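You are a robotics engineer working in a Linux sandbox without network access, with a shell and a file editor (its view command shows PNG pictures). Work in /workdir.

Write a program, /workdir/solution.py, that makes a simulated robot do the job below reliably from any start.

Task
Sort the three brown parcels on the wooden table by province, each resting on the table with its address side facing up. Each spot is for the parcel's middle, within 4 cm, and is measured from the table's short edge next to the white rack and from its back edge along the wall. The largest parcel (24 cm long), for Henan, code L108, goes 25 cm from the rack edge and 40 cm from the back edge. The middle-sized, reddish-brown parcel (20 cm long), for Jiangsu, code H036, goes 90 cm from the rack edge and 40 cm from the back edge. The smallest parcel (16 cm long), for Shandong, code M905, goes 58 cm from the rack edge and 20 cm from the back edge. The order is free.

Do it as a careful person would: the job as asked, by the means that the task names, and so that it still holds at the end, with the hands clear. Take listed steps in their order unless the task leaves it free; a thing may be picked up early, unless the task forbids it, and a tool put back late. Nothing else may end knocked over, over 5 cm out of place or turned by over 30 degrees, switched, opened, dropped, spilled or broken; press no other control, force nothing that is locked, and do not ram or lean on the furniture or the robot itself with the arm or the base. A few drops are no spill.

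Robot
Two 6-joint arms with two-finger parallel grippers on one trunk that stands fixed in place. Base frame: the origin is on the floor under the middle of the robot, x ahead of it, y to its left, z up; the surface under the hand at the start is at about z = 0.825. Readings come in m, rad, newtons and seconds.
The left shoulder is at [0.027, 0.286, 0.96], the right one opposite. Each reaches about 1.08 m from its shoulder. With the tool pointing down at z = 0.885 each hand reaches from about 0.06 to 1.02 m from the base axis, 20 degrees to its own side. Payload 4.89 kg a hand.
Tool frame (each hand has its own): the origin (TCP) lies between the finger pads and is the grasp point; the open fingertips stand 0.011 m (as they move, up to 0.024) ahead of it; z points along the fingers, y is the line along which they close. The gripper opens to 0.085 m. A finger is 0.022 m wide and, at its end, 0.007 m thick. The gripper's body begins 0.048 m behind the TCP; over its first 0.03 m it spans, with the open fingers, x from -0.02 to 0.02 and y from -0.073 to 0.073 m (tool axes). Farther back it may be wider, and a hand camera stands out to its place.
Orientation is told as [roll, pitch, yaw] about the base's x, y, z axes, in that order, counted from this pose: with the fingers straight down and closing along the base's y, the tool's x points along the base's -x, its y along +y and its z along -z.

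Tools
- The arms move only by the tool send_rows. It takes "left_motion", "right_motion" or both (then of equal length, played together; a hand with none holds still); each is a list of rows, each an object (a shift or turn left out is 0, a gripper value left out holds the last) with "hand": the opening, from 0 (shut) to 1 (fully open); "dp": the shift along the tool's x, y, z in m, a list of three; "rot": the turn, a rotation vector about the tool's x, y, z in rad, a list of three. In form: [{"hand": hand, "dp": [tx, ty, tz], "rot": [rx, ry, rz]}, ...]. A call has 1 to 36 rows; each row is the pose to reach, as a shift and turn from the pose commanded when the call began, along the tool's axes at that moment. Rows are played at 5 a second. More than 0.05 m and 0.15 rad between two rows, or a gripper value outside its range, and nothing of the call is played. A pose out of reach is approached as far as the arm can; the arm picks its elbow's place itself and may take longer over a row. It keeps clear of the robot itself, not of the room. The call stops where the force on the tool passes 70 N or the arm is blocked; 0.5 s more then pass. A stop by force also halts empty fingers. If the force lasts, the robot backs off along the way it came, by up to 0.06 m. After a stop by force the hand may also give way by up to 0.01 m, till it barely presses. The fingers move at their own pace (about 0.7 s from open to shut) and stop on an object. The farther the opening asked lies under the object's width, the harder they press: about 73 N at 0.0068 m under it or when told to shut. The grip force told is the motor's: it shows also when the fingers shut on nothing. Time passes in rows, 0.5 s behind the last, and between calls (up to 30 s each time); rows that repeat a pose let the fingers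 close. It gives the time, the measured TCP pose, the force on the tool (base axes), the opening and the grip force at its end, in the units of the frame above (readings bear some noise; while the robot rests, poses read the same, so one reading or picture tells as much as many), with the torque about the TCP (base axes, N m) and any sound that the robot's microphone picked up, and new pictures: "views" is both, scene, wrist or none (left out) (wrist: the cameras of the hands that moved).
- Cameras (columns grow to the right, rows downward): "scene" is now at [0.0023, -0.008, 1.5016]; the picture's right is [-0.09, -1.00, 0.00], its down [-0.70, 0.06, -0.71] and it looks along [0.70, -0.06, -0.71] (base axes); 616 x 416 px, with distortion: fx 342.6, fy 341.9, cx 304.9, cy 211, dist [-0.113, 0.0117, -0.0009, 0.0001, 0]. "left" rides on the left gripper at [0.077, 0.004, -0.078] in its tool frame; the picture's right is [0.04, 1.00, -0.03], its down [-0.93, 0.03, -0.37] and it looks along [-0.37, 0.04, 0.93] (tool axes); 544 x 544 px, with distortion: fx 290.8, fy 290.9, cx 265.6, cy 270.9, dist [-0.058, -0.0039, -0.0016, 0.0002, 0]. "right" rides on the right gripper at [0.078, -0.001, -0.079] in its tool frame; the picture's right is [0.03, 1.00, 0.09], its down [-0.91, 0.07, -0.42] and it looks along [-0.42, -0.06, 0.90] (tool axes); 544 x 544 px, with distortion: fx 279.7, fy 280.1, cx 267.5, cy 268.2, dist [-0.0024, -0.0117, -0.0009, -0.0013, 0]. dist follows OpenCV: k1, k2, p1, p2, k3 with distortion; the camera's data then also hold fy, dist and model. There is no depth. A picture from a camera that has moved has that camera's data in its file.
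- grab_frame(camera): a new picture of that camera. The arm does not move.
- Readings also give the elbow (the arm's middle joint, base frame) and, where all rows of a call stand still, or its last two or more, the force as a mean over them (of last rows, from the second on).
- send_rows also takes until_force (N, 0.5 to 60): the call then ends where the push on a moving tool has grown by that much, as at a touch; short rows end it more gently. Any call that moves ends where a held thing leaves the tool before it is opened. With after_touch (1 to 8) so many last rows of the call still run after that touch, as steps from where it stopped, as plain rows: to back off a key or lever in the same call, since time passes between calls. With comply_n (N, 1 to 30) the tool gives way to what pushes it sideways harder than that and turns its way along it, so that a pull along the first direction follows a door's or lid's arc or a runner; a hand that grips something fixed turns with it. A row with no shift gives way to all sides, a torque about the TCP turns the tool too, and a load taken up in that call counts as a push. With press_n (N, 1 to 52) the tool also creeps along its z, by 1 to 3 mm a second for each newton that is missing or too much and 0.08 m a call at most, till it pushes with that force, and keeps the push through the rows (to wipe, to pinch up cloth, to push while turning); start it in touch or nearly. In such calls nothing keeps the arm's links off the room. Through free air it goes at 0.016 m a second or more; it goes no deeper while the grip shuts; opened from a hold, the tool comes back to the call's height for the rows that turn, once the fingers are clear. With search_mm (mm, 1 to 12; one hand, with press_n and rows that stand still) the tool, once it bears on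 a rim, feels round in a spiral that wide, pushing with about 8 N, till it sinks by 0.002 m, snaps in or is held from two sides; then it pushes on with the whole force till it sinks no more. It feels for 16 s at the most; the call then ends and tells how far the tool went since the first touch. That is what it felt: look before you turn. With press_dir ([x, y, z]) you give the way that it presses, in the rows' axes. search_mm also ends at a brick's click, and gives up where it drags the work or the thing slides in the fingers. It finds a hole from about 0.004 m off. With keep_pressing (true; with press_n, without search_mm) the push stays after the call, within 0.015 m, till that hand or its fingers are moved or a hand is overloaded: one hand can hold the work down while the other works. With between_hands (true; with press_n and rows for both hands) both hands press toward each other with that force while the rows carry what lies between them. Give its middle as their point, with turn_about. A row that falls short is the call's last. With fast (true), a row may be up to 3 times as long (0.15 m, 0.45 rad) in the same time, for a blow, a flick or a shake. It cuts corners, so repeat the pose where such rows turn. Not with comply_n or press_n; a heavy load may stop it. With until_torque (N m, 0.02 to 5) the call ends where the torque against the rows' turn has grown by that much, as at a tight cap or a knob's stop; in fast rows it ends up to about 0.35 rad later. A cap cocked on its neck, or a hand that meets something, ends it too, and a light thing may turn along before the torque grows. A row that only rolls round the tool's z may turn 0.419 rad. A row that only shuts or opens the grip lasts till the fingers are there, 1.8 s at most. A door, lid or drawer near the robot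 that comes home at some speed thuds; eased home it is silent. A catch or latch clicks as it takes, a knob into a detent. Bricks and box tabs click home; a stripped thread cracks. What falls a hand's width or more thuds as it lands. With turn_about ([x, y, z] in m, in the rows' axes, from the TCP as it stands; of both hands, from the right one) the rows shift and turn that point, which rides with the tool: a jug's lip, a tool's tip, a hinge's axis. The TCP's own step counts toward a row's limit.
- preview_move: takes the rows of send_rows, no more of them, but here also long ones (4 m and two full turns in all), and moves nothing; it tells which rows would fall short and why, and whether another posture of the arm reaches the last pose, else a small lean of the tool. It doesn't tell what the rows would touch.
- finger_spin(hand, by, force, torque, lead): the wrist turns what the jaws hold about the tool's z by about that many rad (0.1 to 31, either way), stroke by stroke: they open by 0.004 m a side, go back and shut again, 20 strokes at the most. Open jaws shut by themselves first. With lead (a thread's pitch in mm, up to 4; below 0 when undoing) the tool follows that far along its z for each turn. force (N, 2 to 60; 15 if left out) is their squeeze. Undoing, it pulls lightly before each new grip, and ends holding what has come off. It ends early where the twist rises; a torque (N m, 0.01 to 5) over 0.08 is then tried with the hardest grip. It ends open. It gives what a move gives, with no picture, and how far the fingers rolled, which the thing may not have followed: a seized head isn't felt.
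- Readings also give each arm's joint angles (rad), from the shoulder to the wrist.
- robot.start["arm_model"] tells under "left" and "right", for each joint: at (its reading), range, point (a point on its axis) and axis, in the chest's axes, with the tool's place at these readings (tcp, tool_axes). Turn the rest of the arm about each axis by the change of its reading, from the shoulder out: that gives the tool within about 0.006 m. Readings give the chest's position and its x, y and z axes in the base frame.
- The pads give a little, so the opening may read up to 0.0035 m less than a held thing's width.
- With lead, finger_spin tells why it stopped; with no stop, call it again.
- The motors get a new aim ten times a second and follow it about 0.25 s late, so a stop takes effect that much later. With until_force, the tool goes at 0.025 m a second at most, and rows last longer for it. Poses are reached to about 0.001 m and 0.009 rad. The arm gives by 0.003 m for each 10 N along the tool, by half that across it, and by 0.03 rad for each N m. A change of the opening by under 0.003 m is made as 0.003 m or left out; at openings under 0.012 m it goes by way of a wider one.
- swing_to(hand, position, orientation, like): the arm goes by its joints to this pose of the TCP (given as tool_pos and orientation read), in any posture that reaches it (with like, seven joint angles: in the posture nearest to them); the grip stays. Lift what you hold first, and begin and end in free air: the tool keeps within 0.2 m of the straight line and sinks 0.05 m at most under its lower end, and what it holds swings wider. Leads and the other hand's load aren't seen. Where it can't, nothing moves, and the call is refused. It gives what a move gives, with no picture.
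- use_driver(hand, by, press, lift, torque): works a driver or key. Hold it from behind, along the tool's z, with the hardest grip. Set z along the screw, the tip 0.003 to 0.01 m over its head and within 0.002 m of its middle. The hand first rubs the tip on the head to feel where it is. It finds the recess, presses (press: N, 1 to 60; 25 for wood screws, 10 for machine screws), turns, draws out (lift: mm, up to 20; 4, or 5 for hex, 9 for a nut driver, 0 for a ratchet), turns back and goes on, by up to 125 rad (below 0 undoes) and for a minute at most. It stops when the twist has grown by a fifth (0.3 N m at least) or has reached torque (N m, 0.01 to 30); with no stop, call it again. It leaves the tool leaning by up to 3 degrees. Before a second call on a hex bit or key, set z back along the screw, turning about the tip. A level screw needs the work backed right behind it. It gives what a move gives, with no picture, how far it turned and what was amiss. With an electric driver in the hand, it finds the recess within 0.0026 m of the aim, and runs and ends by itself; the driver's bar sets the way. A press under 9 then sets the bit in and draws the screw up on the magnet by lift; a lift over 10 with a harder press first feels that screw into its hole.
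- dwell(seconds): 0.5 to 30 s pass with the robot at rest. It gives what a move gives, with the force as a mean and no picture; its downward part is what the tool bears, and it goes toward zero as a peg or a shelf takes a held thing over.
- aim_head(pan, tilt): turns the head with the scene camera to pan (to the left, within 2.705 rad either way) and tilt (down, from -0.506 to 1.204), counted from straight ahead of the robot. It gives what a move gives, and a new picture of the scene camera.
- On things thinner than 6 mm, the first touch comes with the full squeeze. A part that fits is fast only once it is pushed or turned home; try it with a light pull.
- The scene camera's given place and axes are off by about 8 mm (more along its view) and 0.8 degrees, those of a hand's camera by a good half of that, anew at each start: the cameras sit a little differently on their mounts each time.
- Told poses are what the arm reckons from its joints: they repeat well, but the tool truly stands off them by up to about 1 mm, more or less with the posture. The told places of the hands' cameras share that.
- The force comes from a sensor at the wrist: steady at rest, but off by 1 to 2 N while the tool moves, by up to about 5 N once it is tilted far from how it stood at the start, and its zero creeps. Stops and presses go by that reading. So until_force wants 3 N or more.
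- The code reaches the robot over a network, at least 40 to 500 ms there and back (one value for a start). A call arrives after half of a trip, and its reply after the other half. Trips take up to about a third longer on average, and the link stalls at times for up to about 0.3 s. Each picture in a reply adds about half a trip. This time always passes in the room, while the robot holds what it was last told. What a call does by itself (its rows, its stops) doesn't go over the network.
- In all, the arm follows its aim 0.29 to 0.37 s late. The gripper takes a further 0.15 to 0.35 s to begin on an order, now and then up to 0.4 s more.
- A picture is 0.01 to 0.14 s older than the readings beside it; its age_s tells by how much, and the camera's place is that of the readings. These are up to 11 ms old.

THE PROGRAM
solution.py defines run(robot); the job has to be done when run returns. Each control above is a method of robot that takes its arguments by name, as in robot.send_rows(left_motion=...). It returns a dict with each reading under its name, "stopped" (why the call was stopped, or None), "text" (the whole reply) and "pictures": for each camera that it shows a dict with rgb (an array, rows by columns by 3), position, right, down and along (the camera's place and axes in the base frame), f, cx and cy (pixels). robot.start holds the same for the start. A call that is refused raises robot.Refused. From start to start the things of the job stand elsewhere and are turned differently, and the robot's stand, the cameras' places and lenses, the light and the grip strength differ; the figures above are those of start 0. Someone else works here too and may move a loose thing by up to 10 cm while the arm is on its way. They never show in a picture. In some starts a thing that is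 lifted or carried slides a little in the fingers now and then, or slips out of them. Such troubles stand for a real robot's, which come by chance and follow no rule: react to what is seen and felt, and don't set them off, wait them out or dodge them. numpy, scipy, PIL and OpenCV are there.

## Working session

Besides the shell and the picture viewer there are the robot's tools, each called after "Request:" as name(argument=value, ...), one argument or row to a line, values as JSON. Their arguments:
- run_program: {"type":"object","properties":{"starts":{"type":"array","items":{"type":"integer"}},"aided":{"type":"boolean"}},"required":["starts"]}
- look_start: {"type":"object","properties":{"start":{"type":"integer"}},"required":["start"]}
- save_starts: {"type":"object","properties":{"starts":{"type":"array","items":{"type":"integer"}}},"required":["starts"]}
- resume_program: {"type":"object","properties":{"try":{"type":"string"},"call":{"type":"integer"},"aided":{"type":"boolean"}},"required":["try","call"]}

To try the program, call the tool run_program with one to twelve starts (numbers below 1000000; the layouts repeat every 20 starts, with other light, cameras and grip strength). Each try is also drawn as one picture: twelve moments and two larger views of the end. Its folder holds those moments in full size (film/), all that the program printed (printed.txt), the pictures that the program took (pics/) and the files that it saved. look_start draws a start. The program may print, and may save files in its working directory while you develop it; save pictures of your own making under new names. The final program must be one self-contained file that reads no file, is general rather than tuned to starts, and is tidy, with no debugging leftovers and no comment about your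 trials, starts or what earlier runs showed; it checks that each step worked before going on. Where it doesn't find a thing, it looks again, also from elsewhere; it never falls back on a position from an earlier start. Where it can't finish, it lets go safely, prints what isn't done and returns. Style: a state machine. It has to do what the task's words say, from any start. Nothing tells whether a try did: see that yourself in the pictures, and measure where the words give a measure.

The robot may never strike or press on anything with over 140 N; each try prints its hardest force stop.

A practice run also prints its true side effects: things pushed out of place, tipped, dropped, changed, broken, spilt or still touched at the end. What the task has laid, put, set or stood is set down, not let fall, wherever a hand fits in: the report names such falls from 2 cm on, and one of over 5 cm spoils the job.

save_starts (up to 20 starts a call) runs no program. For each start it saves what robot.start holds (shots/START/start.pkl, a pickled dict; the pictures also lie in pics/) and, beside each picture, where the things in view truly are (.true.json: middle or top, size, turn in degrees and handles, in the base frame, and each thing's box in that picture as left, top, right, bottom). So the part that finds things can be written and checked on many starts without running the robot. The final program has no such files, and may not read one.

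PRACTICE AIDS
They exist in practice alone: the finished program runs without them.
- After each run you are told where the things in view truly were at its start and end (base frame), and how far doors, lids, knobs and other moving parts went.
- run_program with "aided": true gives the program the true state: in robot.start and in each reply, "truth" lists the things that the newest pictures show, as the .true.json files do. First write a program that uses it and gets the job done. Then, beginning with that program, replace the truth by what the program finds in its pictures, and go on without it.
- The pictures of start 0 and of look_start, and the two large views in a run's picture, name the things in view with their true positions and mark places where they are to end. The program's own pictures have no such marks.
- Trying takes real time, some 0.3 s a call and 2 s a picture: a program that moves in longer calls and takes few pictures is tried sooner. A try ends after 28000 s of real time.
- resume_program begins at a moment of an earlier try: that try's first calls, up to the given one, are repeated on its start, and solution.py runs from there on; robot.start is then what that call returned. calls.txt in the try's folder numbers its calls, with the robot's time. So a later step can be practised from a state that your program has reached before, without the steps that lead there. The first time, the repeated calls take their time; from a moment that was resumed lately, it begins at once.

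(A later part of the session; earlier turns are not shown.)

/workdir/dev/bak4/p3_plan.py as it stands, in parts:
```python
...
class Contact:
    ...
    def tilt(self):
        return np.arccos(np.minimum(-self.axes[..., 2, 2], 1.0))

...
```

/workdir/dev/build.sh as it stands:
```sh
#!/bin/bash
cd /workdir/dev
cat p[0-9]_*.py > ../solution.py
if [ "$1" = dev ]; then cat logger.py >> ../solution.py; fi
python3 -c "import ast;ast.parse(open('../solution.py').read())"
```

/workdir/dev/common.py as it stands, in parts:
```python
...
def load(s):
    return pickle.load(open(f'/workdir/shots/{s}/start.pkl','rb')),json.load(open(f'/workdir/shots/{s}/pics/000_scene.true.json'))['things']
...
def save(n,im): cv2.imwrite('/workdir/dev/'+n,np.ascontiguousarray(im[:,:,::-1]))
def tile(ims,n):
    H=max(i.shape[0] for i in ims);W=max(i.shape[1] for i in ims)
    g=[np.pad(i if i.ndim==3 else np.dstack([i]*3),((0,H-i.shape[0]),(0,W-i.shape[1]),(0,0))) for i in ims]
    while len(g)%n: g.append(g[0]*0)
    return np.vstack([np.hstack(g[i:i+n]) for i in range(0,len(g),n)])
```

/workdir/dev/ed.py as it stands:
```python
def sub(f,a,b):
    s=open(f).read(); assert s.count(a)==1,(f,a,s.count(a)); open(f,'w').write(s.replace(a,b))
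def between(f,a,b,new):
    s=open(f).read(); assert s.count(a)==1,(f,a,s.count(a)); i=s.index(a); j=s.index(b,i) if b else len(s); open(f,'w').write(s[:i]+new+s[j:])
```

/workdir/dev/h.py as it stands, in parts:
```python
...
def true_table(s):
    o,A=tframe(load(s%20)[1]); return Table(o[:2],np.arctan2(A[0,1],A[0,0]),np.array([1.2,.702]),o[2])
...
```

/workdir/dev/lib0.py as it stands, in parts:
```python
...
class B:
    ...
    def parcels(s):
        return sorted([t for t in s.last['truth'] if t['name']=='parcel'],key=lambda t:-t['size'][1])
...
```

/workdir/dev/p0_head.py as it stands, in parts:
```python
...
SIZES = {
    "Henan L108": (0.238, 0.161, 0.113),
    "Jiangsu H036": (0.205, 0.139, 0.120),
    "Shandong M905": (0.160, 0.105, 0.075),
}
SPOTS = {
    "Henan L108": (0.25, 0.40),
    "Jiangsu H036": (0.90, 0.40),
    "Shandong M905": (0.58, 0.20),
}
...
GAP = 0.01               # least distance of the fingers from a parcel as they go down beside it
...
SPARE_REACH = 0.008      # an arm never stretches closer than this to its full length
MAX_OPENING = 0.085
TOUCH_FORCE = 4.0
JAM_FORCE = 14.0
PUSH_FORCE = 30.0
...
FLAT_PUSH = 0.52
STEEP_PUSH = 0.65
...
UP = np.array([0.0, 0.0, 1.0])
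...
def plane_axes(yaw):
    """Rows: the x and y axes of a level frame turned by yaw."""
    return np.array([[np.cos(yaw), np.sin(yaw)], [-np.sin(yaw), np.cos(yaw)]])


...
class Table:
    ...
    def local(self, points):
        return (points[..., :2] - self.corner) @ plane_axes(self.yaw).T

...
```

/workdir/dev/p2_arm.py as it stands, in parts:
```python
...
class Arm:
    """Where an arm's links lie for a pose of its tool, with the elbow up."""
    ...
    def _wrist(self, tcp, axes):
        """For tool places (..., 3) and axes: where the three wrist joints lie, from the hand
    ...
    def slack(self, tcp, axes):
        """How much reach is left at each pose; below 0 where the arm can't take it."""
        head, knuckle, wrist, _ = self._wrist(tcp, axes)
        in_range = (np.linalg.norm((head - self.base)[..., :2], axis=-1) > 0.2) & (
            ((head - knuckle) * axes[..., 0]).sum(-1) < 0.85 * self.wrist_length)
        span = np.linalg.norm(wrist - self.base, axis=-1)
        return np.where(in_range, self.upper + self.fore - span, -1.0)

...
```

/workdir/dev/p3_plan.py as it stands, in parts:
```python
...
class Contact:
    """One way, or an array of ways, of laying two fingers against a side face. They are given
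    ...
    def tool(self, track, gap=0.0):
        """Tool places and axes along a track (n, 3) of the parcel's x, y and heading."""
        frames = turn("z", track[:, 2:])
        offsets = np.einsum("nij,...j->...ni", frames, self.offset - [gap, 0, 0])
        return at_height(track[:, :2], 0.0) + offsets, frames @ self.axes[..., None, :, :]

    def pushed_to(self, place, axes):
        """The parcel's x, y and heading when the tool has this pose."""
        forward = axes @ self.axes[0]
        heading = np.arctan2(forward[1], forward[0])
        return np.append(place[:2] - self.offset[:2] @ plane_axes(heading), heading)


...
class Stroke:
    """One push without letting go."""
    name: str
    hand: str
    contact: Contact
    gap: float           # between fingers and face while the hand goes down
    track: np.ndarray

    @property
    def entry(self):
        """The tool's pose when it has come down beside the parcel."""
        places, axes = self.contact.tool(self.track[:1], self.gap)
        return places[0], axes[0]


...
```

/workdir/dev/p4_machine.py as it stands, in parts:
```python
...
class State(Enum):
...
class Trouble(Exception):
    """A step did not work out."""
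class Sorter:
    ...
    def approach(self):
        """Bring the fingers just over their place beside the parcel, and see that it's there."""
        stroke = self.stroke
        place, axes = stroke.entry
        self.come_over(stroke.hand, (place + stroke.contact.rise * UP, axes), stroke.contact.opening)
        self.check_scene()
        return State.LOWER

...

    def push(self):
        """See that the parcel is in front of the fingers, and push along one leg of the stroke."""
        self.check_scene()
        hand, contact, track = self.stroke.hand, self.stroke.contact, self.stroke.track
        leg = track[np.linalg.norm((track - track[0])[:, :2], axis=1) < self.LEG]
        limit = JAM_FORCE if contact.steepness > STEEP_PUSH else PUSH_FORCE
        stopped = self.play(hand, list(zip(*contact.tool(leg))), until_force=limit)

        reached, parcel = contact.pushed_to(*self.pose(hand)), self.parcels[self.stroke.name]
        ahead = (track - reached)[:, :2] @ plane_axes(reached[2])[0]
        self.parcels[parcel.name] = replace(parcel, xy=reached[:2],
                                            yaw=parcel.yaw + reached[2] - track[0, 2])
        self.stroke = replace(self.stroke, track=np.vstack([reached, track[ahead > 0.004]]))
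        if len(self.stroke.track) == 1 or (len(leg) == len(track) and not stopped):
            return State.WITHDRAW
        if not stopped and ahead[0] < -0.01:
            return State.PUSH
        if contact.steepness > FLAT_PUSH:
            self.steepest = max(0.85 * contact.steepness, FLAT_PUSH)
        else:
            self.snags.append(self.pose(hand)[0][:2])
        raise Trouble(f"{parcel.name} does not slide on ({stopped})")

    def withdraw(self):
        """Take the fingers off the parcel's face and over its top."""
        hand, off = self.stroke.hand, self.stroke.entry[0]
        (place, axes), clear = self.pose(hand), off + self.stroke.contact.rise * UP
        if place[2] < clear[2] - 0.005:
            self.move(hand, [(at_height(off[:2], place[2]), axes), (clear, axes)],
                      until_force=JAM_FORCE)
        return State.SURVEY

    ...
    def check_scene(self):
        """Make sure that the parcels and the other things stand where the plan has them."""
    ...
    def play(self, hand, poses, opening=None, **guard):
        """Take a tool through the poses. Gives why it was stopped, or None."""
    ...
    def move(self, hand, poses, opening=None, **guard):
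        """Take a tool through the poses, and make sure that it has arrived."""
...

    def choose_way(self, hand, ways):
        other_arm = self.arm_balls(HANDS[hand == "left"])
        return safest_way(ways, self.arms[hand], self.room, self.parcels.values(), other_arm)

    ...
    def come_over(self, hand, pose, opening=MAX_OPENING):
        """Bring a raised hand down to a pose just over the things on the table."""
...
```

```bash
cd /workdir && grep -n "" runs/030_start163/calls.txt | sed -n 62,90p | tr '\n' ';'; python3 - <<'E'
import pickle,numpy as np
np.set_printoptions(precision=3,suppress=True)
for f,ts in(('030_start163',(170,202)),('030_start900013',(80,124)),('030_start900005',(110,144))):
  L=pickle.load(open(f'/workdir/runs/{f}/log.pkl','rb'))
  for i,e in enumerate(L):
    if ts[0]<e['time']<ts[1] and e['who']=='check_scene': s=e['stroke']; print(f,i,e['time'],s['hand'],s['track'][0],s['track'][-1],s['contact']['axes'][:,2],s['contact']['offset'])
E
```

```text
62:62 145.4 s grab_frame;63:63 145.7 s grab_frame;64:64 145.9 s grab_frame;65:65 152.9 s send_rows;66:66 159.8 s send_rows;67:67 164.1 s send_rows;68:68 164.2 s grab_frame;69:69 164.5 s grab_frame;70:70 164.7 s grab_frame;71:71 176.0 s send_rows;72:72 177.7 s send_rows;73:73 177.8 s grab_frame;74:74 178.0 s grab_frame;75:75 178.2 s grab_frame;76:76 182.3 s send_rows;77:77 182.4 s grab_frame;78:78 182.7 s grab_frame;79:79 182.9 s grab_frame;80:80 189.1 s send_rows;81:81 193.9 s send_rows;82:82 195.8 s send_rows;83:83 197.2 s send_rows;84:84 202.0 s send_rows;85:85 202.2 s grab_frame;86:86 202.4 s grab_frame;87:87 202.7 s grab_frame;88:88 217.3 s send_rows;89:89 225.3 s send_rows;90:90 233.4 s send_rows;030_start163 13 177.7 right [ 0.836 -0.391  2.199] [ 0.733 -0.249  2.199] [-0.382  0.199 -0.903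] [-0.098  0.     0.861]
030_start163 14 182.3 right [ 0.836 -0.391  2.199] [ 0.733 -0.249  2.199] [-0.382  0.199 -0.903] [-0.098  0.     0.861]
030_start900013 5 93.6 right [ 0.832 -0.297  3.288] [ 0.61  -0.346  3.431] [-0.359  0.389 -0.848] [-0.139  0.     0.857]
030_start900013 6 98.5 right [ 0.832 -0.297  3.288] [ 0.61  -0.346  3.431] [-0.359  0.389 -0.848] [-0.139  0.     0.857]
030_start900013 7 107.0 right [ 0.695 -0.323 -2.901] [ 0.61  -0.346  3.431] [-0.359  0.389 -0.848] [-0.139  0.     0.857]
030_start900005 6 117.8 right [ 0.862 -0.38   2.863] [ 0.635 -0.314  2.85 ] [-0.389  0.    -0.921] [-0.097  0.     0.851]
030_start900005 7 122.7 right [ 0.862 -0.38   2.863] [ 0.635 -0.314  2.85 ] [-0.389  0.    -0.921] [-0.097  0.     0.851]
```

```bash
cd /workdir && cat > solution.py <<'E'
import numpy as np
from scipy.spatial.transform import Rotation as R
def run(robot):
    r=robot.start
    def tr(r):
        return [x for x in r.get('truth',[]) if x['name']=='parcel' and abs(max(x['size'])-.238)<.015][0]
    def pose(): return np.array(r['right_tool_pos']),R.from_euler('xyz',r['right_orientation']).as_matrix()@np.diag([-1,1,-1.])
    P,A=pose(); fw=np.array([np.cos(2.199),np.sin(2.199),0]); lf=np.cross([0,0,1],fw)
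    def go(p,a,f):
        nonlocal r
        p0,a0=pose(); n=int(np.linalg.norm(p-p0)/.005)+1; rv=R.from_matrix(a0.T@a).as_rotvec(); n=max(n,int(np.linalg.norm(rv)/.1)+1)
        rows=[{'dp':((p-p0)@a0*min(k,n)/n).tolist(),'rot':(rv*min(k,n)/n).tolist()} for k in range(1,n+2)]
        r=robot.send_rows(right_motion=rows,until_force=f)
    def show(tag):
        x=tr(r); F=np.array(r['right_ft_force']); p=np.array(r['right_tool_pos'])
        print(tag,'dz %.1f rel %.1f,%.1f cz %.3f yaw %d Fh %.1f Fl %.1f Fz %.1f tilt %d'%(1000*(p-P)[2],1000*((x['centre']-p)@fw),1000*((x['centre']-p)@lf),x['centre'][2],x['yaw'],-F@fw,F@lf,F[2],x['tilt']),(r['stopped'] or '')[:70])
    show('start')
    for k in range(1,9):
        go(P+.02*k*fw,A,14); show(k)
    go(pose()[0]-.02*fw,A,14)
E
```

```text
(no output)
```

Request:
resume_program(
  try="030_start163",
  call=76,
  aided=true,
)

```text
start 163: the program ran to its end; ended at 200 s after 9 calls; force stops 0; side effects: the hand isn't clear of parcel henan; picture: runs/031_start163/film.png
truly, at the start (base frame, m): parcel middle [0.829, -0.388, 0.818], turned 127.0 degrees; wooden table top [0.675, 0.05, 0.762], turned -88.0 degrees; parcel middle [0.828, 0.465, 0.822], turned -86.0 degrees; parcel middle [0.731, -0.028, 0.799], turned -35.0 degrees; roll of bin bags middle [0.938, 0.266, 0.857], turned 102.0 degrees
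truly, at the end (base frame, m): parcel middle [0.745, -0.28, 0.818], turned 128.0 degrees; wooden table top [0.675, 0.05, 0.762], turned -88.0 degrees; parcel middle [0.618, 0.341, 0.822], turned -46.0 degrees; parcel middle [0.794, 0.064, 0.799], turned -34.0 degrees
truly, parts that move: wide carton left flap turns from 0 (shut) to 170 (open) degrees: 97 at the start, 97 to 97 on the way, 97 at the end
start dz 0.0 rel 124.6,4.3 cz 0.818 yaw 127 Fh 0.9 Fl -0.4 Fz -0.3 tilt 0 
1 dz 0.2 rel 104.5,5.0 cz 0.818 yaw 127 Fh 1.4 Fl -0.4 Fz -0.6 tilt 0 
2 dz 2.2 rel 99.5,4.7 cz 0.818 yaw 127 Fh 3.7 Fl -0.2 Fz 3.3 tilt 0 
3 dz 1.0 rel 104.7,4.1 cz 0.818 yaw 127 Fh 1.0 Fl -0.5 Fz -0.2 tilt 0 stopped in row 4 (right hand): the force on the tool changed by as muc
4 dz -0.8 rel 101.5,6.7 cz 0.818 yaw 128 Fh 2.1 Fl -0.5 Fz 0.5 tilt 0 
5 dz -0.3 rel 101.1,7.1 cz 0.818 yaw 128 Fh 1.8 Fl -0.6 Fz 0.3 tilt 0 
6 dz 0.0 rel 100.9,7.4 cz 0.818 yaw 128 Fh 2.3 Fl -0.8 Fz 0.7 tilt 0 
7 dz 0.2 rel 100.9,8.7 cz 0.818 yaw 128 Fh 2.8 Fl -0.3 Fz 1.3 tilt 0 
8 dz -0.2 rel 101.4,8.9 cz 0.818 yaw 128 Fh 2.2 Fl -1.1 Fz -0.1 tilt 0
```

```bash
cd /workdir/dev && cat > e.py <<'E'
from ed import *
f='p4_machine.py'
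between(f,'    def push(self):','    def withdraw','''    def push(self):
        """See that the parcel is in front of the fingers, and push along one leg of the stroke."""
        self.check_scene()
        hand, contact, track = self.stroke.hand, self.stroke.contact, self.stroke.track
        leg = track[np.linalg.norm((track - track[0])[:, :2], axis=1) < self.LEG]
        limit = JAM_FORCE if contact.steepness > STEEP_PUSH else PUSH_FORCE
        stopped = self.play(hand, list(zip(*contact.tool(leg))), until_force=limit)
        gained = self.follow_push()
        if len(self.stroke.track) == 1 or (len(leg) == len(track) and not stopped):
            return State.WITHDRAW
        if gained > 0.012:
            if stopped:
                # Letting go sets the parcel flat again, in case it has begun to tilt.
                self.move(hand, [self.stroke.entry], until_force=PUSH_FORCE)
            return State.PUSH
        if contact.steepness > FLAT_PUSH:
            self.steepest = max(0.85 * contact.steepness, FLAT_PUSH)
        else:
            self.snags.append(self.pose(hand)[0][:2])
        raise Trouble(f"{self.stroke.name} does not slide on ({stopped})")

''')
sub(f,'''    def choose_way(self''','''    def follow_push(self):
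        """Note how far the hand has taken the parcel, and what is left of the stroke."""
        stroke, parcel = self.stroke, self.parcels[self.stroke.name]
        reached = stroke.contact.pushed_to(*self.pose(stroke.hand))
        ahead = (stroke.track - reached)[:, :2] @ plane_axes(reached[2])[0]
        self.parcels[parcel.name] = replace(parcel, xy=reached[:2],
                                            yaw=parcel.yaw + reached[2] - stroke.track[0, 2])
        self.stroke = replace(stroke, gap=min(stroke.gap - ahead[0], 3 * GAP),
                              track=np.vstack([reached, stroke.track[ahead > 0.004]]))
        return -ahead[0]

    def choose_way(self''')
sub('p3_plan.py','''    gap: float           # between fingers and face while the hand goes down''','''    gap: float           # between fingers and face while the hand goes down or up''')
E
python3 e.py && ./build.sh dev && echo built
```

```text
built
```

Request:
run_program(
  starts=[179,112,169,122,188,900006],
  aided=true,
)

```text
start 179: the program ran to its end; ended at 381 s after 180 calls; force stops 0; side effects: none; picture: runs/032_start179/film.png
truly, at the start (base frame, m): parcel middle [0.668, -0.126, 0.807], turned -173.0 degrees; wooden table top [0.6, -0.017, 0.75], turned -91.0 degrees; parcel middle [0.439, 0.352, 0.811], turned -96.0 degrees; parcel middle [0.345, 0.178, 0.788], turned -77.0 degrees
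truly, at the end (base frame, m): parcel middle [0.545, -0.371, 0.807], turned 155.0 degrees; wooden table top [0.6, -0.017, 0.75], turned -91.0 degrees; parcel middle [0.552, 0.29, 0.811], turned -71.0 degrees; parcel middle [0.748, -0.037, 0.788], turned -149.0 degrees
  t41 est H(-1,0,-1) J(2,0,0) S(-1,0,0) -> H r 19cm/0 tilt2 s0.33 cpu1 APPROACH: Henan L108 is not where it was expected
  t62 est H(-1,0,-1) J(1,1,0) S(-1,0,1) -> H r 22cm/-36 tilt2 s0.33 cpu7 end H(-1,6,-6) F1
  t114 est H(0,0,-1) J(2,1,0) S(-2,0,1) -> J l 11cm/0 tilt6 s0.33 cpu0 LOWER: the left hand fell 3.5 cm short (None)
  t140 est H(-1,1,-1) J(2,0,0) S(-1,0,0) -> S l 10cm/-25 tilt11 s0.31 cpu0 end S(0,4,-2) F1
  t176 est H(-2,2,-1) J(4,-1,0) S(0,0,1) -> S l 36cm/-49 tilt23 s0.34 cpu1 end S(11,6,0) F1
  t226 est H(-1,2,-1) J(3,0,0) S(-1,0,1) -> J l 4cm/0 tilt6 s0.49 cpu0 end J(2,0,0) F1
  t255 est H(-1,2,-1) J(3,-1,0) S(-1,0,1) -> J l 11cm/-10 tilt6 s0.33 cpu0 LOWER: the left hand fell 2.1 cm short (None)
  t283 est H(0,1,-1) J(2,0,-1) S(-1,0,0) -> J l 4cm/8 tilt6 s0.49 cpu0 end J(1,0,0) F1
  t312 est H(0,0,-1) J(1,0,0) S(-1,0,0) -> J l 11cm/19 tilt6 s0.33 cpu0 end J(0,-3,1) F1
  t347 est H(0,1,-1) J(1,0,0) S(-1,0,0) -> S l 1cm/0 tilt6 s0.22 cpu0 end S(0,0,0) F1
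  t380 est H(0,1,-1) J(1,0,0) S(-1,0,0) 
Henan L108: address up, 0.6 cm from its spot
Jiangsu H036: address up, 0.5 cm from its spot
Shandong M905: address up, 0.2 cm from its spot

start 112: the program ran to its end; ended at 314 s after 129 calls; force stops 0; side effects: none; picture: runs/032_start112/film.png
truly, at the start (base frame, m): parcel middle [0.582, -0.266, 0.816], turned -135.0 degrees; wooden table top [0.651, -0.058, 0.76], turned -93.0 degrees; parcel middle [0.87, 0.075, 0.82], turned 13.0 degrees; parcel middle [0.394, 0.024, 0.797], turned 144.0 degrees; kitchen roll middle [0.889, -0.361, 0.875], turned -40.0 degrees; pen pot middle [0.788, -0.578, 0.809], turned 58.0 degrees; roll of bin bags middle [0.421, -0.551, 0.855], turned -41.0 degrees
truly, at the end (base frame, m): parcel middle [0.58, -0.399, 0.816], turned -120.0 degrees; wooden table top [0.651, -0.058, 0.76], turned -93.0 degrees; parcel middle [0.618, 0.239, 0.82], turned 12.0 degrees; parcel middle [0.799, -0.081, 0.797], turned -175.0 degrees
  t41 est H(1,3,-1) J(5,5,1) S(0,4,0) -> H r 8cm/0 tilt2 s0.33 cpu13 end H(4,4,0) F5
  t88 est H(1,4,0) J(4,5,1) S(0,4,0) -> H r 9cm/16 tilt6 s0.38 cpu9 end H(-1,1,0) F2
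  t133 est H(1,3,-1) J(4,4,1) S(0,4,0) -> J l 20cm/0 tilt31 s0.59 cpu4 end J(-4,-3,4) F8
  t180 est H(1,4,-1) J(2,7,1) S(0,4,0) -> J l 21cm/0 tilt11 s0.68 cpu0 [stop [0] dz0] end J(-1,10,0) F1
  t225 est H(1,3,-1) J(1,6,0) S(0,3,0) -> S l 40cm/40 tilt6 s0.22 cpu0 end S(0,0,0) F2
  t280 est H(1,3,-1) J(1,7,0) S(0,5,1) -> S l 1cm/0 tilt6 s0.22 cpu0 end S(0,4,0) F2
  t314 est H(1,3,-1) J(1,7,0) S(0,5,0) 
Henan L108: address up, 0.4 cm from its spot
Jiangsu H036: address up, 0.4 cm from its spot
Shandong M905: address up, 0.6 cm from its spot

start 169: the program ran to its end; ended at 209 s after 96 calls; force stops 0; side effects: none; picture: runs/032_start169/film.png
truly, at the start (base frame, m): parcel middle [0.786, -0.326, 0.803], turned 153.0 degrees; wooden table top [0.617, 0.051, 0.747], turned -85.0 degrees; parcel middle [0.438, 0.297, 0.807], turned 36.0 degrees; parcel middle [0.402, -0.111, 0.784], turned -93.0 degrees; kitchen roll middle [0.808, 0.293, 0.862], turned -94.0 degrees; roll of bin bags middle [0.708, 0.513, 0.842], turned -45.0 degrees; pen pot middle [0.882, -0.118, 0.796], turned 51.0 degrees
truly, at the end (base frame, m): parcel middle [0.597, -0.298, 0.803], turned 152.0 degrees; wooden table top [0.617, 0.051, 0.747], turned -85.0 degrees; parcel middle [0.538, 0.343, 0.807], turned 18.0 degrees; parcel middle [0.761, 0.048, 0.784], turned -51.0 degrees
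  t44 est H(1,1,-1) J(0,-2,1) S(0,0,0) -> J l 11cm/-18 tilt6 s0.49 cpu0 end J(0,4,0) F1
  t78 est H(1,1,-1) J(0,-1,0) S(1,0,0) -> S l 39cm/51 tilt2 s0.26 cpu0 end S(11,-6,9) F1
  t139 est H(2,1,-1) J(0,-1,0) S(-3,-3,0) -> H r 17cm/0 tilt11 s0.54 cpu0 end H(1,0,0) F1
  t178 est H(3,0,-1) J(0,-1,0) S(-3,-4,0) -> H r 6cm/1 tilt2 s0.33 cpu0 end H(3,-1,0) F1
  t209 est H(3,0,-2) J(0,-1,0) S(-3,-4,0) 
Henan L108: address up, 0.2 cm from its spot
Jiangsu H036: address up, 0.5 cm from its spot
Shandong M905: address up, 1.1 cm from its spot

start 122: the program ran to its end; ended at 354 s after 128 calls; force stops 0; side effects: none; picture: runs/032_start122/film.png
truly, at the start (base frame, m): parcel middle [0.771, 0.09, 0.806], turned -97.0 degrees; wooden table top [0.636, 0.076, 0.75], turned -87.0 degrees; parcel middle [0.779, 0.488, 0.81], turned 8.0 degrees; parcel middle [0.484, 0.166, 0.788], turned 21.0 degrees
truly, at the end (base frame, m): parcel middle [0.601, -0.272, 0.806], turned -124.0 degrees; wooden table top [0.636, 0.076, 0.75], turned -87.0 degrees; parcel middle [0.576, 0.37, 0.81], turned 47.0 degrees; parcel middle [0.784, 0.069, 0.788], turned -28.0 degrees
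  t58 est H(-1,0,-1) J(-1,2,1) S(0,1,0) -> H l 25cm/-21 tilt6 s0.38 cpu2 end H(6,-4,0) F1
  t117 est H(0,2,-1) J(-1,2,1) S(0,1,0) -> H r 15cm/-3 tilt6 s0.38 cpu1 end H(0,0,0) F2
  t165 est H(0,3,-1) J(-2,2,1) S(0,0,0) -> S l 8cm/0 tilt6 s0.15 cpu0 end S(0,0,0) F1
  t206 est H(0,3,-1) J(-1,2,1) S(0,0,0) -> J l 23cm/37 tilt2 s0.62 cpu0 end J(-9,8,0) F1
  t257 est H(0,3,-1) J(-2,0,0) S(0,0,0) -> S l 26cm/-49 tilt6 s0.22 cpu0 end S(7,13,0) F1
  t311 est H(0,3,-1) J(-2,0,0) S(-3,0,0) -> S l 1cm/0 tilt6 s0.15 cpu0 end S(-2,1,0) F1
  t352 est H(0,3,-1) J(-2,0,0) S(-3,0,0) 
Henan L108: address up, 0.3 cm from its spot
Jiangsu H036: address up, 1.1 cm from its spot
Shandong M905: address up, 0.3 cm from its spot

start 188: the program ran to its end; ended at 281 s after 121 calls; force stops 0; side effects: none; picture: runs/032_start188/film.png
truly, at the start (base frame, m): parcel middle [0.784, -0.186, 0.806], turned -28.0 degrees; wooden table top [0.621, 0.01, 0.75], turned -87.0 degrees; parcel middle [0.585, 0.463, 0.81], turned -55.0 degrees; parcel middle [0.44, 0.029, 0.788], turned -146.0 degrees; roll of bin bags middle [0.865, 0.49, 0.845], turned 24.0 degrees; pen pot middle [0.878, 0.309, 0.799], turned -103.0 degrees
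truly, at the end (base frame, m): parcel middle [0.584, -0.338, 0.806], turned -66.0 degrees; wooden table top [0.621, 0.01, 0.75], turned -87.0 degrees; parcel middle [0.557, 0.312, 0.81], turned -76.0 degrees; parcel middle [0.77, -0.008, 0.788], turned 167.0 degrees
  t38 est H(-1,-2,-1) J(2,-3,1) S(1,-1,-1) -> H r 24cm/-42 tilt11 s0.37 cpu14 end H(0,14,-6) F1
  t100 est H(0,1,-1) J(2,-2,1) S(1,-1,0) -> H r 2cm/0 tilt11 s0.70 cpu2 end H(-1,0,0) F4
  t131 est H(0,2,-1) J(2,-2,1) S(1,-1,0) -> J l 8cm/-7 tilt6 s0.33 cpu1 end J(2,-4,0) F1
  t165 est H(0,2,-1) J(2,-4,0) S(1,-1,0) -> J l 10cm/-15 tilt6 s0.49 cpu0 end J(1,0,0) F2
  t200 est H(0,1,-1) J(2,-2,0) S(1,-1,0) -> S l 8cm/0 tilt6 s0.15 cpu0 end S(1,0,0) F2
  t234 est H(0,2,-1) J(2,-3,0) S(0,0,0) -> S l 28cm/-45 tilt6 s0.22 cpu0 end S(2,9,0) F2
  t281 est H(0,2,-1) J(2,-2,0) S(0,-3,0) 
Henan L108: address up, 0.4 cm from its spot
Jiangsu H036: address up, 0.3 cm from its spot
Shandong M905: address up, 1.2 cm from its spot

start 900006: the program ran to its end; ended at 371 s after 171 calls; force stops 0; side effects: none; picture: runs/032_start900006/film.png
truly, at the start (base frame, m): parcel middle [0.85, -0.343, 0.817], turned 45.0 degrees; wooden table top [0.646, 0.007, 0.76], turned -90.0 degrees; parcel middle [0.859, 0.316, 0.821], turned -29.0 degrees; parcel middle [0.616, 0.071, 0.798], turned 103.0 degrees; roll of bin bags middle [0.562, 0.55, 0.855], turned -72.0 degrees; kitchen roll middle [0.739, 0.505, 0.875], turned 88.0 degrees; pen pot middle [0.423, 0.523, 0.809], turned -63.0 degrees
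truly, at the end (base frame, m): parcel middle [0.606, -0.346, 0.817], turned 64.0 degrees; wooden table top [0.646, 0.007, 0.76], turned -90.0 degrees; parcel middle [0.605, 0.309, 0.821], turned -4.0 degrees; parcel middle [0.803, -0.021, 0.798], turned 55.0 degrees; kitchen roll middle [0.739, 0.505, 0.875], turned 88.0 degrees
  t33 est H(1,-4,-1) J(2,-2,1) S(2,-3,0) -> H r 13cm/10 tilt11 s0.54 cpu2 APPROACH: Henan L108 is not where it was expected
  t84 est H(2,-4,-1) J(3,-2,0) S(2,-3,0) -> H r 10cm/8 tilt6 s0.38 cpu2 end H(5,-4,0) F10
  t121 est H(3,-3,0) J(2,-3,0) S(3,-3,0) -> H r 15cm/12 tilt25 s0.47 cpu2 [stop [0] dz3] [stop [0] dz3] end H(-3,-3,0) F11
  t172 est H(3,-3,-1) J(3,-2,0) S(2,-3,0) -> S l 4cm/-5 tilt6 s0.22 cpu1 end S(1,0,0) F5
  t207 est H(3,-3,-1) J(2,-3,0) S(2,-3,0) -> J l 11cm/-11 tilt2 s0.42 cpu0 [stop [0] dz1] end J(2,-1,0) F6
  t250 est H(3,-3,-1) J(3,-2,0) S(2,-3,0) -> J l 21cm/33 tilt2 s0.62 cpu0 [stop [8] dz11] [stop [7] dz9] [stop [0] dz4] PUSH: Jiangsu H036 does not slide on (stopped in row 8 (left hand): the force on the tool changed )
  t295 est H(4,-4,-1) J(4,0,1) S(2,-3,0) -> J l 10cm/20 tilt6 s0.49 cpu0 end J(1,-5,1) F4
  t327 est H(4,-4,-1) J(3,0,0) S(3,-3,0) -> S l 17cm/-42 tilt6 s0.15 cpu0 end S(0,0,0) F3
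  t370 est H(4,-4,-1) J(3,0,0) S(1,-2,1) 
Henan L108: address up, 1.0 cm from its spot
Jiangsu H036: address up, 0.8 cm from its spot
Shandong M905: address up, 0.5 cm from its spot
```

```bash
cd /workdir/dev && python3 - <<'E'
from h import *
np.set_printoptions(precision=3,suppress=True)
L=pickle.load(open('/workdir/runs/032_start179/log.pkl','rb')); d=load(179)[0]; arm=Arm('left',d)
for i,e in enumerate(L):
    if e['who']=='check_scene' and L[i-1]['who']=='survey' and e['stroke']['hand']=='left':
        s=e['stroke']; c=Contact(**s['contact']); p,a=c.tool(s['track'][:1],.02); h=arm._wrist(p,a)
        print(i,e['time'],L[i+1]['who'],'tcp',p[0],'x',a[0][:,0],'z',a[0][:,2],'head r',np.linalg.norm((h[0]-arm.base)[0,:2]).round(3),'span',np.linalg.norm(h[2]-arm.base).round(3))
print(arm.base,arm.upper,arm.fore,arm.offset,arm.hand_length,arm.wrist_length, d['arm_model']['left']['range'])
E
grep -n "" ../runs/032_start179/calls.txt | sed -n 48,66p | tr '\n' ';'
```

```text
9 126.7 survey tcp [0.307 0.366 0.828] x [-0.988  0.094 -0.12 ] z [ 0.119 -0.011 -0.993] head r 0.225 span 0.127
11 152.2 check_scene tcp [0.234 0.154 0.811] x [-0.978 -0.204 -0.039] z [-0.003  0.202 -0.979] head r 0.36 span 0.256
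14 187.6 check_scene tcp [0.334 0.191 0.808] x [-0.971  0.214 -0.11 ] z [ 0.183  0.361 -0.914] head r 0.39 span 0.277
19 236.2 check_scene tcp [0.452 0.452 0.828] x [ 0.097  0.988 -0.12 ] z [-0.012 -0.119 -0.993] head r 0.4 span 0.3
22 265.8 survey tcp [0.306 0.318 0.828] x [-0.989  0.084 -0.12 ] z [ 0.119 -0.01  -0.993] head r 0.238 span 0.137
24 293.7 check_scene tcp [0.449 0.409 0.828] x [ 0.104  0.987 -0.12 ] z [-0.013 -0.119 -0.993] head r 0.393 span 0.292
27 323.0 check_scene tcp [0.302 0.262 0.828] x [-0.993 -0.016 -0.12 ] z [ 0.12   0.002 -0.993] head r 0.265 span 0.161
30 359.0 check_scene tcp [ 0.661 -0.087  0.783] x [-0.858 -0.499 -0.12 ] z [ 0.104  0.06  -0.993] head r 0.777 span 0.668
[0.06 0.42 0.96] 0.42498064087087006 0.39202178510894015 0.13404042 0.24204061999999998 0.09999984000000003 [[-2.96706, 2.96706], [-1.65806, 1.95477], [0.0, 0.0], [0.03491, 2.86234], [-1.15192, 4.76475], [-2.96706, 2.96706], [-3.05433, 3.05433]]
48:48 113.9 s send_rows;49:49 114.0 s grab_frame;50:50 114.0 s grab_frame;51:51 114.1 s grab_frame;52:52 125.4 s send_rows;53:53 126.7 s send_rows;54:54 126.8 s grab_frame;55:55 126.9 s grab_frame;56:56 126.9 s grab_frame;57:57 129.8 s send_rows;58:58 132.7 s send_rows;59:59 134.0 s send_rows;60:60 137.9 s send_rows;61:61 140.4 s send_rows;62:62 140.5 s grab_frame;63:63 140.6 s grab_frame;64:64 140.6 s grab_frame;65:65 150.9 s send_rows;66:66 152.2 s send_rows;
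```

```bash
cd /workdir/dev && cat > e.py <<'E'
from ed import *
sub('p2_arm.py','''        return np.where(in_range, self.upper + self.fore - span, -1.0)''','''        return np.where(in_range & (span > TIGHTEST_FOLD), self.upper + self.fore - span, -1.0)''')
sub('p0_head.py','''MAX_OPENING = 0.085
''','''TIGHTEST_FOLD = 0.175    # and never brings its wrist closer than this to its shoulder
MAX_OPENING = 0.085
''')
E
python3 e.py && ./build.sh && awk 'length>100{print FILENAME":"FNR": "$0}' p*_*.py; python3 -m pyflakes ../solution.py 2>&1 | head; python3 - <<'E'
import ast,re
s=open('/workdir/solution.py').read(); t=ast.parse(s)
names=set()
for n in ast.walk(t):
    if isinstance(n,(ast.FunctionDef,ast.ClassDef)): names.add(n.name)
    elif isinstance(n,ast.Name) and isinstance(n.ctx,ast.Store): names.add(n.id)
    elif isinstance(n,ast.alias): names.add(n.asname or n.name)
    elif isinstance(n,ast.Attribute) and isinstance(n.ctx,ast.Store): names.add(n.attr)
    elif isinstance(n,ast.arg): names.add(n.arg)
print('used once:',[n for n in names if len(re.findall(r'\b'+n+r'\b',s))<2])
E
export OMP_NUM_THREADS=1; (timeout 540 python3 t10.py "range(100,135)" > a.txt 2>&1 &  timeout 540 python3 t10.py "range(135,170)" > b.txt 2>&1; wait); cat a.txt b.txt | awk '{c[$2]++} END{for(k in c)print k,c[k]}'; cat a.txt b.txt | awk '$2!="ok" || $3>9 || $4<5'
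```

```text
p4_machine.py:108:         self.come_over(stroke.hand, (place + stroke.contact.rise * UP, axes), stroke.contact.opening)
p4_machine.py:277:         """Without knowing the table: lift the hands that are well off the rack, and turn the head."""
python3.13: No module named pyflakes
used once: ['__getitem__']
ok 70
148 ok 10 52  H7/-6!! H21/-26 J10/0 J11/-16 S8/0 S7/-9 S1/0 S1/0 S1/0 S19/-48 t13
```

```bash
cd /workdir/dev && cat > e.py <<'E'
from ed import *
f='p4_machine.py'
sub(f,'''        stroke = self.stroke
        place, axes = stroke.entry
        self.come_over(stroke.hand, (place + stroke.contact.rise * UP, axes), stroke.contact.opening)
''','''        contact, (place, axes) = self.stroke.contact, self.stroke.entry
        self.come_over(self.stroke.hand, (place + contact.rise * UP, axes), contact.opening)
''')
sub(f,'"""Without knowing the table: lift the hands that are well off the rack, and turn the head."""','"""Before the table is known: lift the hands that are off the rack, and turn the head."""')
E
python3 e.py && ./build.sh && awk 'length>100{print FILENAME":"FNR": "$0}' ../solution.py; grep -n -i "truth\|pickle\|open(" ../solution.py; md5sum ../solution.py; wc -l ../solution.py; mkdir -p bak5 && cp p*_*.py logger.py bak5/
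```

```text
632961f761f46e55125563ea4b47602c  ../solution.py
1255 ../solution.py
```

Request:
run_program(
  starts=[5000,5001,5002,5003,5004,5005,5006,5007,5008,5009],
  aided=false,
)

```text
start 5000: the program ran to its end; ended at 273 s after 108 calls; force stops 0; side effects: none; picture: runs/033_start5000/film.png
truly, at the start (base frame, m): parcel middle [0.787, -0.534, 0.809], turned 161.0 degrees; wooden table top [0.655, -0.05, 0.753], turned -95.0 degrees; parcel middle [0.748, 0.152, 0.813], turned 145.0 degrees; parcel middle [0.641, -0.173, 0.79], turned 98.0 degrees
truly, at the end (base frame, m): parcel middle [0.57, -0.396, 0.809], turned 130.0 degrees; wooden table top [0.655, -0.05, 0.753], turned -95.0 degrees; parcel middle [0.636, 0.258, 0.813], turned 128.0 degrees; parcel middle [0.796, -0.072, 0.79], turned 140.0 degrees
truly, parts that move: wide carton left flap turns from 0 (shut) to 170 (open) degrees: 97 at the start, 97 to 97 on the way, 97 at the end
PUSH: Henan L108 does not slide on (stopped in row 11 (right hand): the force on the tool changed by as much as was asked; the commanded pose now lies on the row's line, as far along as the tool got)
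Henan L108: address up, 0.6 cm from its spot
Jiangsu H036: address up, 0.2 cm from its spot
Shandong M905: address up, 1.3 cm from its spot

start 5001: the program ran to its end; ended at 433 s after 162 calls; force stops 0; side effects: none; picture: runs/033_start5001/film.png
truly, at the start (base frame, m): parcel middle [0.856, -0.352, 0.805], turned 149.0 degrees; wooden table top [0.673, -0.079, 0.749], turned -94.0 degrees; parcel middle [0.782, 0.092, 0.809], turned 66.0 degrees; parcel middle [0.417, -0.062, 0.786], turned 12.0 degrees; kitchen roll middle [0.76, -0.59, 0.864], turned -10.0 degrees
truly, at the end (base frame, m): parcel middle [0.598, -0.422, 0.805], turned 118.0 degrees; wooden table top [0.673, -0.079, 0.749], turned -94.0 degrees; parcel middle [0.645, 0.227, 0.809], turned 34.0 degrees; parcel middle [0.827, -0.119, 0.786], turned 0.0 degrees
PUSH: Henan L108 does not slide on (stopped in row 6 (right hand): the force on the tool changed by as much as was asked; the commanded pose now lies on the row's line, as far along as the tool got)
LOWER: the left hand fell 5.2 cm short (stopped in row 16 (left hand): the force on the tool changed by as much as was asked; the commanded pose now lies on the row's line, as far along as the tool got)
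Henan L108: address up, 0.9 cm from its spot
Jiangsu H036: address up, 0.8 cm from its spot
Shandong M905: address up, 0.6 cm from its spot

start 5002: the program ran to its end; ended at 351 s after 122 calls; force stops 0; side effects: none; picture: runs/033_start5002/film.png
truly, at the start (base frame, m): parcel middle [0.771, 0.09, 0.806], turned -97.0 degrees; wooden table top [0.636, 0.076, 0.75], turned -87.0 degrees; parcel middle [0.779, 0.488, 0.81], turned 8.0 degrees; parcel middle [0.484, 0.166, 0.788], turned 21.0 degrees; pen pot middle [0.892, -0.308, 0.799], turned 22.0 degrees
truly, at the end (base frame, m): parcel middle [0.604, -0.277, 0.806], turned -152.0 degrees; wooden table top [0.636, 0.076, 0.75], turned -87.0 degrees; parcel middle [0.576, 0.367, 0.81], turned 50.0 degrees; parcel middle [0.784, 0.051, 0.788], turned -30.0 degrees
APPROACH: Henan L108 is not where it was expected
Henan L108: address up, 0.3 cm from its spot
Jiangsu H036: address up, 0.7 cm from its spot
Shandong M905: address up, 1.2 cm from its spot

start 5003: the program ran to its end; ended at 423 s after 155 calls; force stops 0; side effects: none; picture: runs/033_start5003/film.png
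truly, at the start (base frame, m): parcel middle [0.829, -0.388, 0.818], turned 127.0 degrees; wooden table top [0.675, 0.05, 0.762], turned -88.0 degrees; parcel middle [0.828, 0.465, 0.822], turned -86.0 degrees; parcel middle [0.731, -0.028, 0.799], turned -35.0 degrees; roll of bin bags middle [0.938, 0.266, 0.857], turned 102.0 degrees
truly, at the end (base frame, m): parcel middle [0.633, -0.299, 0.818], turned 116.0 degrees; wooden table top [0.675, 0.05, 0.762], turned -88.0 degrees; parcel middle [0.612, 0.357, 0.822], turned -48.0 degrees; parcel middle [0.824, 0.051, 0.799], turned 3.0 degrees
truly, parts that move: wide carton left flap turns from 0 (shut) to 170 (open) degrees: 97 at the start, 97 to 97 on the way, 97 at the end
PUSH: Shandong M905 is not where it was expected
Henan L108: address up, 0.3 cm from its spot
Jiangsu H036: address up, 0.3 cm from its spot
Shandong M905: address up, 0.9 cm from its spot

start 5004: the program ran to its end; ended at 276 s after 106 calls; force stops 0; side effects: none; picture: runs/033_start5004/film.png
truly, at the start (base frame, m): parcel middle [0.877, -0.198, 0.801], turned -50.0 degrees; wooden table top [0.667, 0.097, 0.745], turned -83.0 degrees; parcel middle [0.774, 0.612, 0.805], turned -89.0 degrees; parcel middle [0.729, 0.114, 0.782], turned -89.0 degrees; kitchen roll middle [0.903, 0.335, 0.86], turned 107.0 degrees
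truly, at the end (base frame, m): parcel middle [0.658, -0.257, 0.801], turned -60.0 degrees; wooden table top [0.667, 0.097, 0.745], turned -83.0 degrees; parcel middle [0.577, 0.393, 0.805], turned -120.0 degrees; parcel middle [0.818, 0.091, 0.782], turned -109.0 degrees
Henan L108: address up, 0.5 cm from its spot
Jiangsu H036: address up, 1.1 cm from its spot
Shandong M905: address up, 0.6 cm from its spot

start 5005: the program ran to its end; ended at 496 s after 206 calls; force stops 0; side effects: none; picture: runs/033_start5005/film.png
truly, at the start (base frame, m): parcel middle [0.901, -0.23, 0.805], turned 167.0 degrees; wooden table top [0.672, 0.04, 0.749], turned -88.0 degrees; parcel middle [0.867, 0.39, 0.809], turned -33.0 degrees; parcel middle [0.59, 0.04, 0.786], turned 117.0 degrees; pen pot middle [0.805, 0.188, 0.798], turned -166.0 degrees; kitchen roll middle [0.45, 0.514, 0.864], turned 68.0 degrees; roll of bin bags middle [0.708, 0.582, 0.844], turned -113.0 degrees
truly, at the end (base frame, m): parcel middle [0.629, -0.308, 0.805], turned 171.0 degrees; wooden table top [0.672, 0.04, 0.749], turned -88.0 degrees; parcel middle [0.611, 0.333, 0.809], turned -75.0 degrees; parcel middle [0.82, 0.019, 0.786], turned 72.0 degrees
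LOWER: the right hand fell 5.4 cm short (stopped in row 9 (right hand): the force on the tool changed by as much as was asked; the commanded pose now lies on the row's line, as far along as the tool got)
PUSH: Jiangsu H036 does not slide on (stopped in row 8 (left hand): the force on the tool changed by as much as was asked; the commanded pose now lies on the row's line, as far along as the tool got)
Henan L108: address up, 0.6 cm from its spot
Jiangsu H036: address up, 0.4 cm from its spot
Shandong M905: address up, 0.6 cm from its spot

start 5006: the program ran to its end; ended at 355 s after 127 calls; force stops 0; side effects: none; picture: runs/033_start5006/film.png
truly, at the start (base frame, m): parcel middle [0.85, -0.343, 0.817], turned 45.0 degrees; wooden table top [0.646, 0.007, 0.76], turned -90.0 degrees; parcel middle [0.859, 0.316, 0.821], turned -29.0 degrees; parcel middle [0.616, 0.071, 0.798], turned 103.0 degrees; kitchen roll middle [0.739, 0.505, 0.875], turned 88.0 degrees; roll of bin bags middle [0.562, 0.55, 0.855], turned -72.0 degrees; pen pot middle [0.423, 0.523, 0.809], turned -63.0 degrees
truly, at the end (base frame, m): parcel middle [0.587, -0.349, 0.817], turned 61.0 degrees; wooden table top [0.646, 0.007, 0.76], turned -90.0 degrees; parcel middle [0.599, 0.308, 0.821], turned -22.0 degrees; parcel middle [0.794, -0.022, 0.798], turned 59.0 degrees
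Henan L108: address up, 0.9 cm from its spot
Jiangsu H036: address up, 0.3 cm from its spot
Shandong M905: address up, 0.9 cm from its spot

start 5007: the program ran to its end; ended at 265 s after 108 calls; force stops 0; side effects: none; picture: runs/033_start5007/film.png
truly, at the start (base frame, m): parcel middle [0.645, -0.378, 0.82], turned 98.0 degrees; wooden table top [0.598, 0.031, 0.764], turned -85.0 degrees; parcel middle [0.644, 0.096, 0.824], turned 28.0 degrees; parcel middle [0.333, -0.101, 0.802], turned -141.0 degrees
truly, at the end (base frame, m): parcel middle [0.582, -0.317, 0.82], turned 81.0 degrees; wooden table top [0.598, 0.031, 0.764], turned -85.0 degrees; parcel middle [0.52, 0.329, 0.824], turned 27.0 degrees; parcel middle [0.754, 0.024, 0.802], turned -173.0 degrees
Henan L108: address up, 0.2 cm from its spot
Jiangsu H036: address up, 0.4 cm from its spot
Shandong M905: address up, 0.8 cm from its spot

start 5008: the program ran to its end; ended at 330 s after 123 calls; force stops 0; side effects: none; picture: runs/033_start5008/film.png
truly, at the start (base frame, m): parcel middle [0.784, -0.186, 0.806], turned -28.0 degrees; wooden table top [0.621, 0.01, 0.75], turned -87.0 degrees; parcel middle [0.585, 0.463, 0.81], turned -55.0 degrees; parcel middle [0.44, 0.029, 0.788], turned -146.0 degrees; pen pot middle [0.878, 0.309, 0.799], turned -103.0 degrees; roll of bin bags middle [0.865, 0.49, 0.845], turned 24.0 degrees
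truly, at the end (base frame, m): parcel middle [0.584, -0.336, 0.806], turned -66.0 degrees; wooden table top [0.621, 0.01, 0.75], turned -87.0 degrees; parcel middle [0.555, 0.317, 0.81], turned -62.0 degrees; parcel middle [0.769, -0.005, 0.788], turned 166.0 degrees
Henan L108: address up, 0.6 cm from its spot
Jiangsu H036: address up, 0.1 cm from its spot
Shandong M905: address up, 1.1 cm from its spot

start 5009: the program ran to its end; ended at 363 s after 139 calls; force stops 0; side effects: none; picture: runs/033_start5009/film.png
truly, at the start (base frame, m): parcel middle [0.786, -0.326, 0.803], turned 153.0 degrees; wooden table top [0.617, 0.051, 0.747], turned -85.0 degrees; parcel middle [0.438, 0.297, 0.807], turned 36.0 degrees; parcel middle [0.402, -0.111, 0.784], turned -93.0 degrees; kitchen roll middle [0.808, 0.293, 0.862], turned -94.0 degrees; roll of bin bags middle [0.708, 0.513, 0.842], turned -45.0 degrees; pen pot middle [0.882, -0.118, 0.796], turned 51.0 degrees
truly, at the end (base frame, m): parcel middle [0.6, -0.301, 0.803], turned 151.0 degrees; wooden table top [0.617, 0.051, 0.747], turned -85.0 degrees; parcel middle [0.542, 0.337, 0.807], turned 14.0 degrees; parcel middle [0.771, 0.047, 0.784], turned -22.0 degrees
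PUSH: Shandong M905 is not where it was expected
Henan L108: address up, 0.3 cm from its spot
Jiangsu H036: address up, 0.9 cm from its spot
Shandong M905: address up, 0.3 cm from its spot
```

```bash
cd /workdir/dev && cat > ends.txt <<'E'
5000 0.57 -0.396 0.809 0.636 0.258 0.813 0.796 -0.072 0.79
5001 0.598 -0.422 0.805 0.645 0.227 0.809 0.827 -0.119 0.786
5002 0.604 -0.277 0.806 0.576 0.367 0.81 0.784 0.051 0.788
5003 0.633 -0.299 0.818 0.612 0.357 0.822 0.824 0.051 0.799
5004 0.658 -0.257 0.801 0.577 0.393 0.805 0.818 0.091 0.782
5005 0.629 -0.308 0.805 0.611 0.333 0.809 0.82 0.019 0.786
5006 0.587 -0.349 0.817 0.599 0.308 0.821 0.794 -0.022 0.798
5007 0.582 -0.317 0.82 0.52 0.329 0.824 0.754 0.024 0.802
5008 0.584 -0.336 0.806 0.555 0.317 0.81 0.769 -0.005 0.788
5009 0.6 -0.301 0.803 0.542 0.337 0.807 0.771 0.047 0.784
E
cat > chk.py <<'E'
from h import *
ims=[]
for r in np.loadtxt('ends.txt')[-int(sys.argv[1]):]:
    s=int(r[0]); T=true_table(s); P=r[1:].reshape(3,3)
    print(s,*['%s uv %s miss %.1f cm, middle %.1f cm up |'%(n[0],(100*T.local(p)).round(1),100*np.linalg.norm(T.local(p)-SPOTS[n]),100*(p[2]-T.z)) for n,p in zip(SIZES,P)])
    im=cv2.imread(sorted(glob.glob(f'../runs/*_start{s}/film/*.png'))[-1])[...,::-1].copy(); cv2.putText(im,str(s),(8,24),0,.8,(255,255,0),2); ims.append(im)
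save('v.png',cv2.resize(tile(ims,4),None,fx=.75,fy=.75,interpolation=cv2.INTER_AREA))
E
python3 chk.py 10; md5sum ../solution.py
```

```text
5000 H uv [24.9 40.7] miss 0.7 cm, middle 5.6 cm up | J uv [90.6 39.8] miss 0.7 cm, middle 6.0 cm up | S uv [59.1 21. ] miss 1.5 cm, middle 3.7 cm up |
5001 H uv [25.4 40.3] miss 0.5 cm, middle 5.6 cm up | J uv [90.4 40.1] miss 0.4 cm, middle 6.0 cm up | S uv [57.2 19.6] miss 0.9 cm, middle 3.7 cm up |
5002 H uv [25.  40.2] miss 0.2 cm, middle 5.6 cm up | J uv [89.5 39.7] miss 0.6 cm, middle 6.0 cm up | S uv [56.8 20.6] miss 1.3 cm, middle 3.8 cm up |
5003 H uv [25.4 40.6] miss 0.7 cm, middle 5.6 cm up | J uv [91.  40.4] miss 1.1 cm, middle 6.0 cm up | S uv [59.7 20.3] miss 1.7 cm, middle 3.7 cm up |
5004 H uv [25.1 40.4] miss 0.4 cm, middle 5.6 cm up | J uv [90.6 40.5] miss 0.8 cm, middle 6.0 cm up | S uv [57.7 20.3] miss 0.4 cm, middle 3.7 cm up |
5005 H uv [25.5 40.7] miss 0.9 cm, middle 5.6 cm up | J uv [89.6 40.3] miss 0.5 cm, middle 6.0 cm up | S uv [57.5 20.5] miss 0.7 cm, middle 3.7 cm up |
5006 H uv [24.5 41.1] miss 1.2 cm, middle 5.7 cm up | J uv [90.2 39.9] miss 0.2 cm, middle 6.1 cm up | S uv [57.2 20.4] miss 0.9 cm, middle 3.8 cm up |
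5007 H uv [25.6 39.8] miss 0.6 cm, middle 5.6 cm up | J uv [90.5 40.4] miss 0.6 cm, middle 6.0 cm up | S uv [58.  19.7] miss 0.3 cm, middle 3.8 cm up |
5008 H uv [25.7 40.7] miss 1.0 cm, middle 5.6 cm up | J uv [91.1 40.2] miss 1.1 cm, middle 6.0 cm up | S uv [57.8 20.5] miss 0.5 cm, middle 3.8 cm up |
5009 H uv [25.2 40. ] miss 0.2 cm, middle 5.6 cm up | J uv [89.2 40.2] miss 0.8 cm, middle 6.0 cm up | S uv [58.4 19.9] miss 0.4 cm, middle 3.7 cm up |
632961f761f46e55125563ea4b47602c  ../solution.py
```

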